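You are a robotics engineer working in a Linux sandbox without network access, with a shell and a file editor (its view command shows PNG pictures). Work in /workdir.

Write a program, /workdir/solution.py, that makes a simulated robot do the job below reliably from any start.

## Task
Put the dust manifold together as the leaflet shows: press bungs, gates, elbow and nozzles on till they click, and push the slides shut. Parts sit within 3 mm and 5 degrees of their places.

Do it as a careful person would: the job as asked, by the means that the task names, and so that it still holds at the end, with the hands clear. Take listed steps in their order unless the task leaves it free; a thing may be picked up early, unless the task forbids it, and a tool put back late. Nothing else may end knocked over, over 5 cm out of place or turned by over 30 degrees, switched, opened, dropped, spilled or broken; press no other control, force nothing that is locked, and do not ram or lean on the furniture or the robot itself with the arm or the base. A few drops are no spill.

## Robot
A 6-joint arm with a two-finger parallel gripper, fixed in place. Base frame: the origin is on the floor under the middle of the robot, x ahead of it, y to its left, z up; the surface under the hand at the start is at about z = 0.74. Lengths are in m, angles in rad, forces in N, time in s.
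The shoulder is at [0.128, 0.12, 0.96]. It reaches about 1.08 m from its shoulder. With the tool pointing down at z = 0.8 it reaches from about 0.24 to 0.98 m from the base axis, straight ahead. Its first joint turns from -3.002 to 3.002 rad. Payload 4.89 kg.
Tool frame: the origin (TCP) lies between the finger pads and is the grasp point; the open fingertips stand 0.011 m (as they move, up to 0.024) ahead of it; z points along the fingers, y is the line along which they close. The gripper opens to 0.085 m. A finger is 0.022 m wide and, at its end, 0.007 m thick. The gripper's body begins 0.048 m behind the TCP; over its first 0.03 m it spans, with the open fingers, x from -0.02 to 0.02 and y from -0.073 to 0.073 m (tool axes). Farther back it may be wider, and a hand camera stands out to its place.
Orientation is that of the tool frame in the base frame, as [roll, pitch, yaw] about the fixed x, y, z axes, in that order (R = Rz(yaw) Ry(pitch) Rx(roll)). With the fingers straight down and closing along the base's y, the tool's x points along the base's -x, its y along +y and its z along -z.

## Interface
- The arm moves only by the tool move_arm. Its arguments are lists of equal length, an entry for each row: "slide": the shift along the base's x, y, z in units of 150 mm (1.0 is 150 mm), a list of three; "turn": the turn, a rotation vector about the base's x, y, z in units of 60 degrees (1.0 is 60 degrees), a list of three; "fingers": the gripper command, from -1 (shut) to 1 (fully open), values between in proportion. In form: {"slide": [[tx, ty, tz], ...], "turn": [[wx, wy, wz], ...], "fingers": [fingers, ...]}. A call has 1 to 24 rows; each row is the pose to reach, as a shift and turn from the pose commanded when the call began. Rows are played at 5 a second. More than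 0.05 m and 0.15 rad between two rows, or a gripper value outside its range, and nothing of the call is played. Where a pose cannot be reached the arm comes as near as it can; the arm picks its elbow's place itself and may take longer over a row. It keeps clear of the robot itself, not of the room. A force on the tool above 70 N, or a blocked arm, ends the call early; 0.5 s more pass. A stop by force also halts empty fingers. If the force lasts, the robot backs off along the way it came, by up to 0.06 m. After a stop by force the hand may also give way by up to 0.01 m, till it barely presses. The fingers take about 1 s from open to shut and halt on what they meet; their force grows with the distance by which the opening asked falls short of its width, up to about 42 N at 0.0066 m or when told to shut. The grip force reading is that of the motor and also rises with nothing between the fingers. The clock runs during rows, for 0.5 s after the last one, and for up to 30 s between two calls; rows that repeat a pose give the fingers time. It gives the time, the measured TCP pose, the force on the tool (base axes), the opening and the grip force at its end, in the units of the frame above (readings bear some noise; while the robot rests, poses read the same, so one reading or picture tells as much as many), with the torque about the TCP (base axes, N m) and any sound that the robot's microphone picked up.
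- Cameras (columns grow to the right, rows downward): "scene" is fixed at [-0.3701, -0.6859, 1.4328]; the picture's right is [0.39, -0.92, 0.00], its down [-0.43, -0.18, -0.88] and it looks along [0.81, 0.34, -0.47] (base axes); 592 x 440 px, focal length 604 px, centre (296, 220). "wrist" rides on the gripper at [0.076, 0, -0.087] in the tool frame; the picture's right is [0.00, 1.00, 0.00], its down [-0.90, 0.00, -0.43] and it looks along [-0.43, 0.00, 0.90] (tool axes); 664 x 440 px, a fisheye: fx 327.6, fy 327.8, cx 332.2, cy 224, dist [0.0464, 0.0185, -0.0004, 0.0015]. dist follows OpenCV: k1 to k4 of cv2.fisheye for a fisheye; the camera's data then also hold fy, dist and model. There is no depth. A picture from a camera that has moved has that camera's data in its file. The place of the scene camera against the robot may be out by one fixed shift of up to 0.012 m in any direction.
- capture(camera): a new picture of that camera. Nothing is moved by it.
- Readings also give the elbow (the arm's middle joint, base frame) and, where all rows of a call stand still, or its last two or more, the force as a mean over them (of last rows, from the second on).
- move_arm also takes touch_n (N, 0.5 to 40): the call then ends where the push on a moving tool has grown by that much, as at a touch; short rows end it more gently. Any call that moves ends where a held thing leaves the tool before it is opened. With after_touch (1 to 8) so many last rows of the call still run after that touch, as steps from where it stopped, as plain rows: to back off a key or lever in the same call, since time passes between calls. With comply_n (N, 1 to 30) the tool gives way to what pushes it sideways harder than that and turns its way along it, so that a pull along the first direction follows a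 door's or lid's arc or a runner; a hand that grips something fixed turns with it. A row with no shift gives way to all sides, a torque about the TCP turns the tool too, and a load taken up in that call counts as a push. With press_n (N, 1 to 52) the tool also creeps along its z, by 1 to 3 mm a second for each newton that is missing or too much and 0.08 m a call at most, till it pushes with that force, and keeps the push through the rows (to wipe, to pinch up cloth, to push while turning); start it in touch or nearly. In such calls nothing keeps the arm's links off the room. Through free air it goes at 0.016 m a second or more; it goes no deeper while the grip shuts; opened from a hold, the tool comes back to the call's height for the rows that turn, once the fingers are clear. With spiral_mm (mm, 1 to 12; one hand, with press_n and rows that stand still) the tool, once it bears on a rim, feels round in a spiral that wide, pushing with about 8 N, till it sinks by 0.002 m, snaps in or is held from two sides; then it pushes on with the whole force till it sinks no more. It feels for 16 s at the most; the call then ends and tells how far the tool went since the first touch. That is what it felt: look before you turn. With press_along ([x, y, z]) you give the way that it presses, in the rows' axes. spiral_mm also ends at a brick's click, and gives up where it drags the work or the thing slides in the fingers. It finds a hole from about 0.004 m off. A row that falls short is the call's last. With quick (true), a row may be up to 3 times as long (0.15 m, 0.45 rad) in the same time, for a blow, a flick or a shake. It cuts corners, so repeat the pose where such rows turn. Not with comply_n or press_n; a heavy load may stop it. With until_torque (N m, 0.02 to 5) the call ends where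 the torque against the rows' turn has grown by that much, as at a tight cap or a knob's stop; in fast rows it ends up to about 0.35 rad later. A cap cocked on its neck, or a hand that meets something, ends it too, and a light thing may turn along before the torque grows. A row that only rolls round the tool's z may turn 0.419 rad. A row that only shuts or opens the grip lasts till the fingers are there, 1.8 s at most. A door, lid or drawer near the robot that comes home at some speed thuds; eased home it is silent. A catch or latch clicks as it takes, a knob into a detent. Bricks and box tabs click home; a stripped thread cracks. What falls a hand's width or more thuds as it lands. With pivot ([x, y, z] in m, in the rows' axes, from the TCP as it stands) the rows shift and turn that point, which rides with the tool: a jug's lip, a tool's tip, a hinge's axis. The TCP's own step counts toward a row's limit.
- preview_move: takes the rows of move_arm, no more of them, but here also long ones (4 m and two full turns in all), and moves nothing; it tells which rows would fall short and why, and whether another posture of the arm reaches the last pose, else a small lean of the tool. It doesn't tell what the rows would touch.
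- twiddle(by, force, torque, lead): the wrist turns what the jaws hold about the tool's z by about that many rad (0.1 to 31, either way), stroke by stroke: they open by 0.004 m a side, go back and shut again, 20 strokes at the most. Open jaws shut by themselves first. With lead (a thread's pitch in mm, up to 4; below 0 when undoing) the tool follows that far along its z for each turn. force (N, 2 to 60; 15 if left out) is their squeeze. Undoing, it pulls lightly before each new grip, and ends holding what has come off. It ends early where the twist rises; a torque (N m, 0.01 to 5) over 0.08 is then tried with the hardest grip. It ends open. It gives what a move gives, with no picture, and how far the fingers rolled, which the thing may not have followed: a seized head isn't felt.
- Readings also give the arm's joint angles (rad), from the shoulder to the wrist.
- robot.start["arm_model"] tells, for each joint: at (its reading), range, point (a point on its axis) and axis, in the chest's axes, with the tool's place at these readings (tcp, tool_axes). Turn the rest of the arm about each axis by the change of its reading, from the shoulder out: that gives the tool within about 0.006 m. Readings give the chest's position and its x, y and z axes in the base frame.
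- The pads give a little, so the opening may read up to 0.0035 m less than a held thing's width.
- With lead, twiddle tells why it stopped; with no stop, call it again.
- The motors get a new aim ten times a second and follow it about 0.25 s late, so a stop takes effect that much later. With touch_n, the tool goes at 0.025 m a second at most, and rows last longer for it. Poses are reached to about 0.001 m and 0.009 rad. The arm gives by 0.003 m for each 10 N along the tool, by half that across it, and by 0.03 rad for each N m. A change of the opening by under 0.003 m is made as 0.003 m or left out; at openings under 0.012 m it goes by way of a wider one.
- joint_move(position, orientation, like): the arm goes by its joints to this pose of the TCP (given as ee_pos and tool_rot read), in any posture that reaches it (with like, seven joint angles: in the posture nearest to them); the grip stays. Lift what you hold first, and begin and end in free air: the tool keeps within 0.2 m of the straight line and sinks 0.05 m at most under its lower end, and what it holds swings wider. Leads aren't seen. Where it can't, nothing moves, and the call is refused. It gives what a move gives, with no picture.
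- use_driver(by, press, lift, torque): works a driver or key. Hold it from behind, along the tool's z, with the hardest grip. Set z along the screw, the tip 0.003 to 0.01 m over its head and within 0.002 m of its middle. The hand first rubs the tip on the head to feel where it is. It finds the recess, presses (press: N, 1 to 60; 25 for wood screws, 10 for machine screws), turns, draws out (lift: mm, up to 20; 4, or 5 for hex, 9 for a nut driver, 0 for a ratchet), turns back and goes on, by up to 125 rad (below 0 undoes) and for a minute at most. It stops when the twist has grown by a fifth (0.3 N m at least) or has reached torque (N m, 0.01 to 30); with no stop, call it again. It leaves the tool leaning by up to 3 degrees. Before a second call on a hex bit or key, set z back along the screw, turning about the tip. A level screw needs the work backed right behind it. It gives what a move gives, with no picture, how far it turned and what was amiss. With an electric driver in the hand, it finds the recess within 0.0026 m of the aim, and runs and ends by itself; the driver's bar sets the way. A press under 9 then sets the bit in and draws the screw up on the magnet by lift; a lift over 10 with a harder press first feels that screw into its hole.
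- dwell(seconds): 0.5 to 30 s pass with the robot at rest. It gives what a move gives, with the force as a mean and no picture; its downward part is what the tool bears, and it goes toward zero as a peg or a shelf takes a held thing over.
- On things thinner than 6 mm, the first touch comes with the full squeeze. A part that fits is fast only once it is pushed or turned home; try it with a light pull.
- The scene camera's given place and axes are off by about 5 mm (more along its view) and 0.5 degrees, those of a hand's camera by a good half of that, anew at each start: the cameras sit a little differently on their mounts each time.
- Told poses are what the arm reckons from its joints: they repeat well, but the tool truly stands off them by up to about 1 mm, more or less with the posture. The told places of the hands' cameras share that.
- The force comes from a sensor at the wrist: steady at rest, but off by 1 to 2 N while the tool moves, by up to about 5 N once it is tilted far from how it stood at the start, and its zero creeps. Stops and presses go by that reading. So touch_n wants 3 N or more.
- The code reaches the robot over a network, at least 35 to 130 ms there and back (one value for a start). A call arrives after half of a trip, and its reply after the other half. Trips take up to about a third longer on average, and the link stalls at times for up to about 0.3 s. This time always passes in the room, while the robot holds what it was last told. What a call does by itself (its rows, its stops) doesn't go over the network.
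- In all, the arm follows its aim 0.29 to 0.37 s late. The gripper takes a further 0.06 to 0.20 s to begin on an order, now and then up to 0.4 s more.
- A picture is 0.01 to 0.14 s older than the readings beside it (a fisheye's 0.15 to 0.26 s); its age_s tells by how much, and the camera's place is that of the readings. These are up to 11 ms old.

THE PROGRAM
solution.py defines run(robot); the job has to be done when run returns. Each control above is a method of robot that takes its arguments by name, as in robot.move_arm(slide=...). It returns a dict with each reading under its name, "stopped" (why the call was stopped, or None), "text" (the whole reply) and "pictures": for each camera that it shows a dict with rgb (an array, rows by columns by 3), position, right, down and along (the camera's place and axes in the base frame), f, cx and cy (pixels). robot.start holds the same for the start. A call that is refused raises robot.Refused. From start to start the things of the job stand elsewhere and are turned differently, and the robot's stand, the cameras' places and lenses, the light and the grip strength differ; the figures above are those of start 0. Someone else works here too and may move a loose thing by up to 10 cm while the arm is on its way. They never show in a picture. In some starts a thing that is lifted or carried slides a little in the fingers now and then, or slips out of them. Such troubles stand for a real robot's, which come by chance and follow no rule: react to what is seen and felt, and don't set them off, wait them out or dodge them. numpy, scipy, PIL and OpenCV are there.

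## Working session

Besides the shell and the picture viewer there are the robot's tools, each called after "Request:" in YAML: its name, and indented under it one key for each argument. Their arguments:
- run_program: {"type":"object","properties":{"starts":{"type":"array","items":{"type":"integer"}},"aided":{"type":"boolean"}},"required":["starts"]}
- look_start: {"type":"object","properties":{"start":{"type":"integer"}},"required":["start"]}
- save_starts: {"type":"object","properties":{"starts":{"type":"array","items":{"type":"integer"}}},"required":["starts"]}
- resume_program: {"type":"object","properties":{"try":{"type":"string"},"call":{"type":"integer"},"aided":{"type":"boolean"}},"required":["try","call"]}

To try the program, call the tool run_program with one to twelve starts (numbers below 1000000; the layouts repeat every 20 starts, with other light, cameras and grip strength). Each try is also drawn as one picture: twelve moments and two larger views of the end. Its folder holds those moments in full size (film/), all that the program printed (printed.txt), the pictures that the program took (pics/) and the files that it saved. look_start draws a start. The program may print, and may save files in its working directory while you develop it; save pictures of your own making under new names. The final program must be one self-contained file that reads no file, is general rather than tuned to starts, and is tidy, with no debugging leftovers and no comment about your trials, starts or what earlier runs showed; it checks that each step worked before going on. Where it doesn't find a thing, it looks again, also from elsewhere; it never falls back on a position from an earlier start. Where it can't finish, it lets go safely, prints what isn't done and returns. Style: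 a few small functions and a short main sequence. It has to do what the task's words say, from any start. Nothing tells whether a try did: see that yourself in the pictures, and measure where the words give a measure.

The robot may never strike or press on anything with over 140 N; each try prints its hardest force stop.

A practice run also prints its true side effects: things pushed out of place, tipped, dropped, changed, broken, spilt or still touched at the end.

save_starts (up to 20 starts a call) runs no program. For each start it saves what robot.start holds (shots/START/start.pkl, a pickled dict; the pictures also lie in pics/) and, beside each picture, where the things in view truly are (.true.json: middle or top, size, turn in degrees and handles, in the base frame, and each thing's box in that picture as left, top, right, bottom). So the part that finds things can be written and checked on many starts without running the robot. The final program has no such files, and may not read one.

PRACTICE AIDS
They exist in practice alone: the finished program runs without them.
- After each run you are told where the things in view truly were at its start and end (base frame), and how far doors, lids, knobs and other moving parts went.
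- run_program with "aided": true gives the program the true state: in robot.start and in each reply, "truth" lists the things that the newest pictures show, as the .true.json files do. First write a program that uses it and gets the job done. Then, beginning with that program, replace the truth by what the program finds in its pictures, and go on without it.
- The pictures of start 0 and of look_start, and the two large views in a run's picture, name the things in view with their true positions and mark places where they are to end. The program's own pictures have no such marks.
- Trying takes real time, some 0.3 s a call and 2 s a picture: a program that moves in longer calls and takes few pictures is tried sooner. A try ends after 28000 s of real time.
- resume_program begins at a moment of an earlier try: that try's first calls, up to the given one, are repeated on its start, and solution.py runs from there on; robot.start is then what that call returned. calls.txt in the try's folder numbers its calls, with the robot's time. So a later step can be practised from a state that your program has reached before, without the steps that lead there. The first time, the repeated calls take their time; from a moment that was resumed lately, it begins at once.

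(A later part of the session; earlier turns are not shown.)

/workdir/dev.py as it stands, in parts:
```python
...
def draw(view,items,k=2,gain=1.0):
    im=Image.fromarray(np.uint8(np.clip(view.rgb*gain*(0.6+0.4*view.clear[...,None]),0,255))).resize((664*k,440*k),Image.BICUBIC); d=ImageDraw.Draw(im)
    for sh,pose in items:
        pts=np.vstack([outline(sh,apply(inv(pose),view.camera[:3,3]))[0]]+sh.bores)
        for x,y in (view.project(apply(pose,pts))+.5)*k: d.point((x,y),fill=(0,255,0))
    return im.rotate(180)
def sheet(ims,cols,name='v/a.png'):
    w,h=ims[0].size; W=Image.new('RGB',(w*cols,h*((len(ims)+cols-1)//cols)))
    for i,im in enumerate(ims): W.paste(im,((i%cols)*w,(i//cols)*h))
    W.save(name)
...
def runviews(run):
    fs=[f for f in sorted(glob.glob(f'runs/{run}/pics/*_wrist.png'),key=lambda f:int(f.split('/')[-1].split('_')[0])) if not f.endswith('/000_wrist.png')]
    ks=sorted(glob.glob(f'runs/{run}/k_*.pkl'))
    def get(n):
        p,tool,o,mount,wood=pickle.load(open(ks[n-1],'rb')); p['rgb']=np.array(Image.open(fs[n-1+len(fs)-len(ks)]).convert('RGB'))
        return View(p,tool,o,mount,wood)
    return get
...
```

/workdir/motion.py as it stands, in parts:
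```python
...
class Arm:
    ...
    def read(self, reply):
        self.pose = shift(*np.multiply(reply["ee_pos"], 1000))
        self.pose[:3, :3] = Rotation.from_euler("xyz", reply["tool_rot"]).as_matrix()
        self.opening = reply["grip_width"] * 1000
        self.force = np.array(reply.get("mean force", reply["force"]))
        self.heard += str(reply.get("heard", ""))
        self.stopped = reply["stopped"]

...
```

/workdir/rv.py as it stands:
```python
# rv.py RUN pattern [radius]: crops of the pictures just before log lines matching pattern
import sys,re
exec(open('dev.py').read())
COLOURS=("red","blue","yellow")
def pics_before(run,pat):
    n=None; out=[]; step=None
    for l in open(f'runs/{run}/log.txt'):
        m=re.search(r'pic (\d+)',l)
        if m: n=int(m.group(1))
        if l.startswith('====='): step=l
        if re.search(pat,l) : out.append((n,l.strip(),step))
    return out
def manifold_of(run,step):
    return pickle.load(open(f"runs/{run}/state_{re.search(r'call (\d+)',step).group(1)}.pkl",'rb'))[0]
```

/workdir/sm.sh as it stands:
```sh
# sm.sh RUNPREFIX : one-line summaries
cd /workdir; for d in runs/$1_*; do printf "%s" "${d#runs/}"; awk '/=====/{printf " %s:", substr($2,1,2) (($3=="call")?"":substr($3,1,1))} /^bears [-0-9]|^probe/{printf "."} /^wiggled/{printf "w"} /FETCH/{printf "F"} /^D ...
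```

Request:
run_program:
  starts: [0,3,4,5,7,15]

```text
start 0: the program ran to its end; ended at 1004 s after 595 calls; force stops 0; side effects: none; picture: runs/038_start0/film.png
truly, at the start (base frame, m): sealing ring middle [0.718, -0.159, 0.763], turned -135.0 degrees; sealing ring middle [0.659, -0.218, 0.763], turned -135.0 degrees; sealing ring middle [0.6, -0.277, 0.763], turned -135.0 degrees; sealing ring middle [0.54, -0.337, 0.763], turned -135.0 degrees; gate slide middle [0.975, -0.119, 0.768], turned -135.0 degrees; gate slide middle [0.9, -0.045, 0.768], turned -135.0 degrees; gate slide middle [0.826, 0.029, 0.768], turned -135.0 degrees; red gate middle [0.852, -0.124, 0.779], turned -135.0 degrees; red hose nozzle middle [0.569, -0.534, 0.789], turned -135.0 degrees; blue gate middle [0.788, -0.06, 0.779], turned -135.0 degrees; blue hose nozzle middle [0.513, -0.477, 0.789], turned -135.0 degrees; yellow gate middle [0.916, -0.188, 0.779], turned -135.0 degrees; yellow hose nozzle middle [0.456, -0.421, 0.789], turned -135.0 degrees; pipe elbow middle [0.493, -0.585, 0.797], turned 135.0 degrees; bung middle [0.424, -0.516, 0.772], turned -135.0 degrees; bung middle [0.371, -0.463, 0.772], turned -135.0 degrees
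truly, at the end (base frame, m): sealing ring middle [0.609, -0.405, 0.813], turned -135.0 degrees; sealing ring middle [0.669, -0.346, 0.813], turned -130.0 degrees; sealing ring middle [0.788, -0.227, 0.813], turned -125.0 degrees; gate slide middle [0.723, -0.281, 0.844], turned -135.0 degrees; gate slide middle [0.664, -0.34, 0.844], turned -135.0 degrees; gate slide middle [0.783, -0.222, 0.844], turned -135.0 degrees; red gate middle [0.788, -0.227, 0.838], turned -135.0 degrees; red hose nozzle middle [0.569, -0.534, 0.789], turned -135.0 degrees; blue gate middle [0.728, -0.286, 0.838], turned -135.0 degrees; blue hose nozzle middle [0.513, -0.478, 0.789], turned -135.0 degrees; yellow gate middle [0.669, -0.345, 0.838], turned -135.0 degrees; yellow hose nozzle middle [0.456, -0.421, 0.789], turned -135.0 degrees; pipe elbow middle [0.604, -0.41, 0.855], turned -135.0 degrees; bung middle [0.739, -0.356, 0.811], turned -135.0 degrees; bung middle [0.798, -0.297, 0.811], turned -135.0 degrees; manifold box middle [0.715, -0.333, 0.795], turned -135.0 degrees
slide: dropped
slide: it does not sit as it should
slide: dropped
slide: it does not sit as it should
slide: it does not enter its slot
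slide: dropped
slide: it does not sit as it should
all ok

start 3: the program ran to its end; ended at 976 s after 618 calls; force stops 0; side effects: none; picture: runs/038_start3/film.png
truly, at the start (base frame, m): sealing ring middle [0.683, -0.194, 0.763], turned -135.0 degrees; sealing ring middle [0.624, -0.253, 0.763], turned -135.0 degrees; sealing ring middle [0.564, -0.313, 0.763], turned -135.0 degrees; sealing ring middle [0.505, -0.372, 0.763], turned -135.0 degrees; gate slide middle [0.939, -0.155, 0.768], turned -135.0 degrees; gate slide middle [0.865, -0.08, 0.768], turned -135.0 degrees; gate slide middle [0.791, -0.006, 0.768], turned -135.0 degrees; red gate middle [0.817, -0.159, 0.779], turned -135.0 degrees; red hose nozzle middle [0.534, -0.569, 0.789], turned -135.0 degrees; blue gate middle [0.753, -0.095, 0.779], turned -135.0 degrees; blue hose nozzle middle [0.477, -0.513, 0.789], turned -135.0 degrees; yellow gate middle [0.88, -0.223, 0.779], turned -135.0 degrees; yellow hose nozzle middle [0.421, -0.456, 0.789], turned -135.0 degrees; pipe elbow middle [0.458, -0.62, 0.797], turned 135.0 degrees; bung middle [0.389, -0.552, 0.772], turned -135.0 degrees; bung middle [0.336, -0.499, 0.772], turned -135.0 degrees
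truly, at the end (base frame, m): sealing ring middle [0.573, -0.441, 0.813], turned -135.0 degrees; sealing ring middle [0.632, -0.381, 0.813], turned -135.0 degrees; sealing ring middle [0.752, -0.262, 0.813], turned -134.0 degrees; gate slide middle [0.939, -0.155, 0.768], turned -135.0 degrees; gate slide middle [0.628, -0.377, 0.844], turned -135.0 degrees; gate slide middle [0.687, -0.318, 0.844], turned -135.0 degrees; red gate middle [0.751, -0.263, 0.838], turned -135.0 degrees; red hose nozzle middle [0.534, -0.569, 0.789], turned -135.0 degrees; blue gate middle [0.692, -0.322, 0.838], turned -135.0 degrees; blue hose nozzle middle [0.477, -0.513, 0.789], turned -135.0 degrees; yellow gate middle [0.633, -0.381, 0.838], turned -135.0 degrees; yellow hose nozzle middle [0.421, -0.456, 0.789], turned -135.0 degrees; pipe elbow middle [0.568, -0.446, 0.855], turned -135.0 degrees; bung middle [0.703, -0.392, 0.811], turned -135.0 degrees; bung middle [0.762, -0.333, 0.811], turned -135.0 degrees; manifold box middle [0.679, -0.369, 0.795], turned -135.0 degrees
yellow gate: the arm stopped in row 6: the held thing left the tool; the commanded pose is now the measured one
slide: the arm stopped in row 1: the held thing left the tool; the commanded pose is now the measured one
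slide: it does not sit as it should
slide: dropped
slide: it does not sit as it should
failed at 10
slide: it slipped out of the fingers
slide: it does not sit as it should
slide: dropped
slide: it does not sit as it should
slide: it does not enter its slot
slide: the arm stopped in row 6: the held thing left the tool; the commanded pose is now the measured one
all ok

start 4: the program ran to its end; ended at 881 s after 519 calls; force stops 0; side effects: none; picture: runs/038_start4/film.png
truly, at the start (base frame, m): sealing ring middle [0.86, -0.158, 0.763], turned -135.0 degrees; sealing ring middle [0.8, -0.218, 0.763], turned -135.0 degrees; sealing ring middle [0.741, -0.277, 0.763], turned -135.0 degrees; sealing ring middle [0.682, -0.337, 0.763], turned -135.0 degrees; gate slide middle [1.116, -0.119, 0.768], turned -135.0 degrees; gate slide middle [1.042, -0.045, 0.768], turned -135.0 degrees; gate slide middle [0.968, 0.029, 0.768], turned -135.0 degrees; red gate middle [0.993, -0.124, 0.779], turned -135.0 degrees; red hose nozzle middle [0.711, -0.534, 0.789], turned -135.0 degrees; blue gate middle [0.93, -0.06, 0.779], turned -135.0 degrees; blue hose nozzle middle [0.654, -0.477, 0.789], turned -135.0 degrees; yellow gate middle [1.057, -0.187, 0.779], turned -135.0 degrees; yellow hose nozzle middle [0.598, -0.421, 0.789], turned -135.0 degrees; pipe elbow middle [0.634, -0.585, 0.797], turned 135.0 degrees; bung middle [0.566, -0.516, 0.772], turned -135.0 degrees; bung middle [0.513, -0.463, 0.772], turned -135.0 degrees
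truly, at the end (base frame, m): sealing ring middle [0.75, -0.406, 0.813], turned -135.0 degrees; sealing ring middle [0.81, -0.346, 0.813], turned -131.0 degrees; sealing ring middle [0.869, -0.286, 0.813], turned -135.0 degrees; sealing ring middle [0.929, -0.227, 0.813], turned -130.0 degrees; gate slide middle [0.864, -0.282, 0.844], turned -135.0 degrees; gate slide middle [0.923, -0.222, 0.844], turned -135.0 degrees; gate slide middle [0.805, -0.341, 0.844], turned -135.0 degrees; red gate middle [0.928, -0.227, 0.838], turned -135.0 degrees; red hose nozzle middle [0.711, -0.534, 0.789], turned -135.0 degrees; blue gate middle [0.869, -0.286, 0.838], turned -135.0 degrees; blue hose nozzle middle [0.654, -0.477, 0.789], turned -135.0 degrees; yellow gate middle [0.81, -0.346, 0.838], turned -135.0 degrees; yellow hose nozzle middle [0.598, -0.421, 0.789], turned -135.0 degrees; pipe elbow middle [0.745, -0.411, 0.855], turned -135.0 degrees; bung middle [0.88, -0.356, 0.811], turned -135.0 degrees; bung middle [0.939, -0.297, 0.811], turned -135.0 degrees
slide: dropped
slide: it does not sit as it should
slide: dropped
slide: dropped
slide: it does not sit as it should
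all ok

start 5: the program ran to its end; ended at 985 s after 581 calls; force stops 0; side effects: none; picture: runs/038_start5/film.png
truly, at the start (base frame, m): sealing ring middle [0.683, -0.123, 0.763], turned -135.0 degrees; sealing ring middle [0.624, -0.183, 0.763], turned -135.0 degrees; sealing ring middle [0.564, -0.242, 0.763], turned -135.0 degrees; sealing ring middle [0.505, -0.301, 0.763], turned -135.0 degrees; gate slide middle [0.939, -0.084, 0.768], turned -135.0 degrees; gate slide middle [0.865, -0.01, 0.768], turned -135.0 degrees; gate slide middle [0.791, 0.065, 0.768], turned -135.0 degrees; red gate middle [0.817, -0.089, 0.779], turned -135.0 degrees; red hose nozzle middle [0.534, -0.499, 0.789], turned -135.0 degrees; blue gate middle [0.753, -0.025, 0.779], turned -135.0 degrees; blue hose nozzle middle [0.477, -0.442, 0.789], turned -135.0 degrees; yellow gate middle [0.88, -0.152, 0.779], turned -135.0 degrees; yellow hose nozzle middle [0.421, -0.385, 0.789], turned -135.0 degrees; pipe elbow middle [0.458, -0.55, 0.797], turned 135.0 degrees; bung middle [0.389, -0.481, 0.772], turned -135.0 degrees; bung middle [0.336, -0.428, 0.772], turned -135.0 degrees
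truly, at the end (base frame, m): sealing ring middle [0.574, -0.37, 0.813], turned -132.0 degrees; sealing ring middle [0.633, -0.311, 0.813], turned -136.0 degrees; sealing ring middle [0.692, -0.251, 0.813], turned -135.0 degrees; sealing ring middle [0.752, -0.192, 0.813], turned -135.0 degrees; gate slide middle [0.628, -0.306, 0.844], turned -135.0 degrees; gate slide middle [0.688, -0.246, 0.844], turned -135.0 degrees; gate slide middle [0.747, -0.187, 0.844], turned -135.0 degrees; red gate middle [0.752, -0.191, 0.838], turned -135.0 degrees; red hose nozzle middle [0.534, -0.499, 0.789], turned -135.0 degrees; blue gate middle [0.693, -0.251, 0.838], turned -135.0 degrees; blue hose nozzle middle [0.477, -0.442, 0.789], turned -135.0 degrees; yellow gate middle [0.633, -0.31, 0.838], turned -135.0 degrees; yellow hose nozzle middle [0.421, -0.386, 0.789], turned -135.0 degrees; pipe elbow middle [0.568, -0.375, 0.855], turned -135.0 degrees; bung middle [0.703, -0.321, 0.811], turned -135.0 degrees; bung middle [0.763, -0.261, 0.811], turned -131.0 degrees
bung: it has moved
slide: dropped
slide: it does not sit as it should
slide: dropped
slide: it does not sit as it should
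slide: dropped
slide: it does not sit as it should
all ok

start 7: the program ran to its end; ended at 1232 s after 728 calls; force stops 0; side effects: none; picture: runs/038_start7/film.png
truly, at the start (base frame, m): sealing ring middle [0.754, -0.194, 0.763], turned -135.0 degrees; sealing ring middle [0.694, -0.253, 0.763], turned -135.0 degrees; sealing ring middle [0.635, -0.313, 0.763], turned -135.0 degrees; sealing ring middle [0.576, -0.372, 0.763], turned -135.0 degrees; gate slide middle [1.01, -0.155, 0.768], turned -135.0 degrees; gate slide middle [0.936, -0.08, 0.768], turned -135.0 degrees; gate slide middle [0.862, -0.006, 0.768], turned -135.0 degrees; red gate middle [0.887, -0.159, 0.779], turned -135.0 degrees; red hose nozzle middle [0.605, -0.569, 0.789], turned -135.0 degrees; blue gate middle [0.824, -0.095, 0.779], turned -135.0 degrees; blue hose nozzle middle [0.548, -0.513, 0.789], turned -135.0 degrees; yellow gate middle [0.951, -0.223, 0.779], turned -135.0 degrees; yellow hose nozzle middle [0.491, -0.456, 0.789], turned -135.0 degrees; pipe elbow middle [0.528, -0.62, 0.797], turned 135.0 degrees; bung middle [0.46, -0.552, 0.772], turned -135.0 degrees; bung middle [0.407, -0.499, 0.772], turned -135.0 degrees
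truly, at the end (base frame, m): sealing ring middle [0.644, -0.441, 0.813], turned -138.0 degrees; sealing ring middle [0.704, -0.381, 0.813], turned -139.0 degrees; sealing ring middle [0.763, -0.321, 0.813], turned -137.0 degrees; sealing ring middle [0.822, -0.263, 0.813], turned -136.0 degrees; gate slide middle [0.931, -0.069, 0.768], turned -131.0 degrees; gate slide middle [0.818, -0.258, 0.843], turned -134.0 degrees; gate slide middle [0.758, -0.318, 0.844], turned -135.0 degrees; red gate middle [0.823, -0.263, 0.837], turned -134.0 degrees; red hose nozzle middle [0.605, -0.569, 0.789], turned -135.0 degrees; blue gate middle [0.763, -0.322, 0.838], turned -135.0 degrees; blue hose nozzle middle [0.548, -0.513, 0.789], turned -135.0 degrees; yellow gate middle [0.704, -0.381, 0.838], turned -135.0 degrees; yellow hose nozzle middle [0.492, -0.456, 0.789], turned -135.0 degrees; pipe elbow middle [0.639, -0.446, 0.855], turned -135.0 degrees; dust manifold kit board middle [0.7, -0.318, 0.754], turned -135.0 degrees; manifold box middle [0.75, -0.369, 0.795], turned -135.0 degrees
slide: dropped
slide: it does not sit as it should
slide: it does not enter its slot
slide: dropped
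slide: it does not sit as it should
slide: it does not enter its slot
slide: the arm stopped in row 6: the held thing left the tool; the commanded pose is now the measured one
slide: dropped
slide: it does not sit as it should
slide: the arm stopped in row 4: the held thing left the tool; the commanded pose is now the measured one
failed at 12
all ok

start 15: the program ran to its end; ended at 1043 s after 660 calls; force stops 0; side effects: none; picture: runs/038_start15/film.png
truly, at the start (base frame, m): sealing ring middle [0.86, -0.088, 0.763], turned -135.0 degrees; sealing ring middle [0.8, -0.147, 0.763], turned -135.0 degrees; sealing ring middle [0.741, -0.207, 0.763], turned -135.0 degrees; sealing ring middle [0.682, -0.266, 0.763], turned -135.0 degrees; gate slide middle [1.116, -0.049, 0.768], turned -135.0 degrees; gate slide middle [1.042, 0.026, 0.768], turned -135.0 degrees; gate slide middle [0.968, 0.1, 0.768], turned -135.0 degrees; red gate middle [0.993, -0.053, 0.779], turned -135.0 degrees; red hose nozzle middle [0.711, -0.463, 0.789], turned -135.0 degrees; blue gate middle [0.93, 0.01, 0.779], turned -135.0 degrees; blue hose nozzle middle [0.654, -0.407, 0.789], turned -135.0 degrees; yellow gate middle [1.057, -0.117, 0.779], turned -135.0 degrees; yellow hose nozzle middle [0.597, -0.35, 0.789], turned -135.0 degrees; pipe elbow middle [0.634, -0.514, 0.797], turned 135.0 degrees; bung middle [0.566, -0.446, 0.772], turned -135.0 degrees; bung middle [0.513, -0.393, 0.772], turned -135.0 degrees
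truly, at the end (base frame, m): sealing ring middle [0.75, -0.335, 0.813], turned -140.0 degrees; sealing ring middle [0.809, -0.275, 0.813], turned -130.0 degrees; sealing ring middle [0.869, -0.216, 0.813], turned -131.0 degrees; sealing ring middle [0.928, -0.157, 0.813], turned -135.0 degrees; gate slide middle [0.805, -0.27, 0.844], turned -135.0 degrees; gate slide middle [0.864, -0.211, 0.844], turned -135.0 degrees; gate slide middle [0.924, -0.152, 0.844], turned -136.0 degrees; red gate middle [0.929, -0.156, 0.838], turned -136.0 degrees; red hose nozzle middle [0.711, -0.463, 0.789], turned -135.0 degrees; blue gate middle [0.869, -0.216, 0.838], turned -135.0 degrees; blue hose nozzle middle [0.654, -0.407, 0.789], turned -135.0 degrees; yellow gate middle [0.809, -0.275, 0.838], turned -135.0 degrees; yellow hose nozzle middle [0.597, -0.35, 0.789], turned -135.0 degrees; pipe elbow middle [0.744, -0.34, 0.855], turned -136.0 degrees; bung middle [0.879, -0.286, 0.811], turned -135.0 degrees; bung middle [0.939, -0.226, 0.811], turned -135.0 degrees
ring: the arm stopped in row 5: the held thing left the tool; the commanded pose is now the measured one
ring: the arm stopped in row 8: the held thing left the tool; the commanded pose is now the measured one
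slide: dropped
slide: it does not sit as it should
slide: it does not enter its slot
slide: dropped
slide: dropped
all ok
```

```bash
cd /workdir; sh sm.sh 038 | sed 's/ bu:.*el:/ el:/'; for s in 0 3 7 15; do grep -v '^   #' runs/038_start$s/log.txt | awk '/^near/{near=$0; held=""; np=0} /^held/{held=held" "$0} /^probe/{if(np++<2) held=held" "$0; last=$0} /not enter/{print near, held, last; print ""}'; done | cut -c1-420
```

```text
038_start0 el:. sl:XTp-6.7p-6.8p-6.4T.p-1.1(0.64) sl:XTp-7.3p-6.7p-6.7T.........................T.p-0.9(0.6) sl:XTp-6.7p-7.1p-6.8T.p-0.9(0.67)
038_start15 el:. sl:XTp-7.2p-6.4p-6.5T.........................T..p-1.1(0.6) sl:FXT.p-0.9(0.62) sl:FXTF.p-0.9(0.53)
038_start3 el:. sl:Tp-6.8p-6.7p-6.9TXTp-7.6p-6.6p-7.3T sl:Tp-6.7p-7.5p-7.4T.p-1.2(0.62) sl:XTp-6.7p-7.5p-7.4T.........................T.p-1.2(0.6)
038_start4 el:. sl:XTp-7.2p-7.1p-6.6TF.p-1.6(0.6) sl:FXT.p-0.7(0.78) sl:XTp-6.8p-6.9p-7.1T..........p-1.7(0.64)
038_start5 el:. sl:XTp-7.2p-6.6p-6.8T...........p-2.2(0.62) sl:XTp-7.0p-6.6p-6.6T.p-0.7(0.64) sl:XTp-7.6p-6.6p-6.8T.!.!.!.!.!.!.!!.!.!.!.!!p-2.1!D(0.62)
038_start7 el:. sl:XTp-6.7p-6.7p-7.0T......!.!.!.!.!.!.!.!.!.!.!.!.!.!.!.!.!.!.!.!TD.....p-0.3 sl:XTp-6.7p-7.3p-6.8T..!.!.!.!.!.!.!.!.!.!.!.!.!.!.!.!.!.!.!.!.!.!.!.!TD.p-0.2 sl:FTXTp-6.8p-6.6p-6.7TT
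near [-42.8 -137.4 -50.0 | 0.0 0.0 -6.1] 0.57  held [-0.3 -2.1 3.8 | 3.2 -0.0 0.6] 0.85 probe 0.0 0.0 [0.2 -63.0 0.2 | 0.1 0.0 -0.2]  probe 0.0 1.0 [0.0 -63.0 0.9 | 0.1 0.0 -0.2]  probe -2.0 -2.0 [-0.7 -61.4 -2.3 | -0.1 -0.2 -0.4] 

near [40.5 -136.0 -50.0 | 0.0 0.0 -2.6] 0.6  held [-0.4 -3.0 4.4 | 0.5 -0.0 0.9] 0.75 probe 0.0 0.0 [0.4 -62.7 -0.4 | -0.1 0.1 0.1]  probe 0.0 1.0 [0.1 -62.8 0.5 | -0.1 0.1 0.1]  probe -2.0 -2.0 [-1.7 -62.8 -2.1 | 0.1 0.0 0.1] 

near [-128.0 -135.2 -50.0 | 0.0 0.0 0.0] 0.58  held [-0.3 -2.7 4.8 | 0.7 -0.0 -1.1] 0.75 probe 0.0 0.0 [-0.4 -63.2 0.1 | 0.1 0.3 -0.1]  probe 0.0 1.0 [0.3 -63.3 1.0 | 0.2 0.1 -0.1]  probe -2.0 -2.0 [0.9 -62.5 -2.5 | 0.2 0.1 0.0] popsnap

near [-31.8 -135.8 -50.0 | 0.0 0.0 14.2] 0.59  held [-0.7 -3.5 4.9 | 0.7 0.0 0.6] 0.82 probe 0.0 0.0 [-0.2 -64.3 -0.9 | 0.1 0.2 -0.2]  probe 0.0 1.0 [-0.3 -63.5 0.0 | -0.0 0.2 -0.1] pop probe -2.0 -2.0 [-2.2 -63.0 -2.3 | -0.0 -0.1 0.1] popsnappop

near [-130.3 -133.3 -50.0 | 0.0 0.0 -5.2] 0.62  held [-0.6 -1.7 3.7 | 0.2 -0.0 -0.6] 0.7 probe 0.0 0.0 [-0.4 -61.3 0.6 | 0.1 -0.0 -0.3]  probe 0.0 1.0 [-0.0 -61.5 1.5 | 0.1 -0.0 -0.3]  probe -2.0 -2.0 [-2.4 -61.4 -1.8 | -0.1 -0.1 0.1] 
```

```bash
cd /workdir; python3 - <<'E'
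exec(open('rv.py').read())
ims=[]
for s in (0,3,7,15):
    run=f'038_start{s}'; get=runviews(run)
    for n,_,_ in pics_before(run,'not enter')[:1]:
        ims+= [draw(get(k),[],1).crop((182,70,482,300)) for k in (n-1,n,n+1)]
sheet(ims,3)
E
```

```text
(no output)
```

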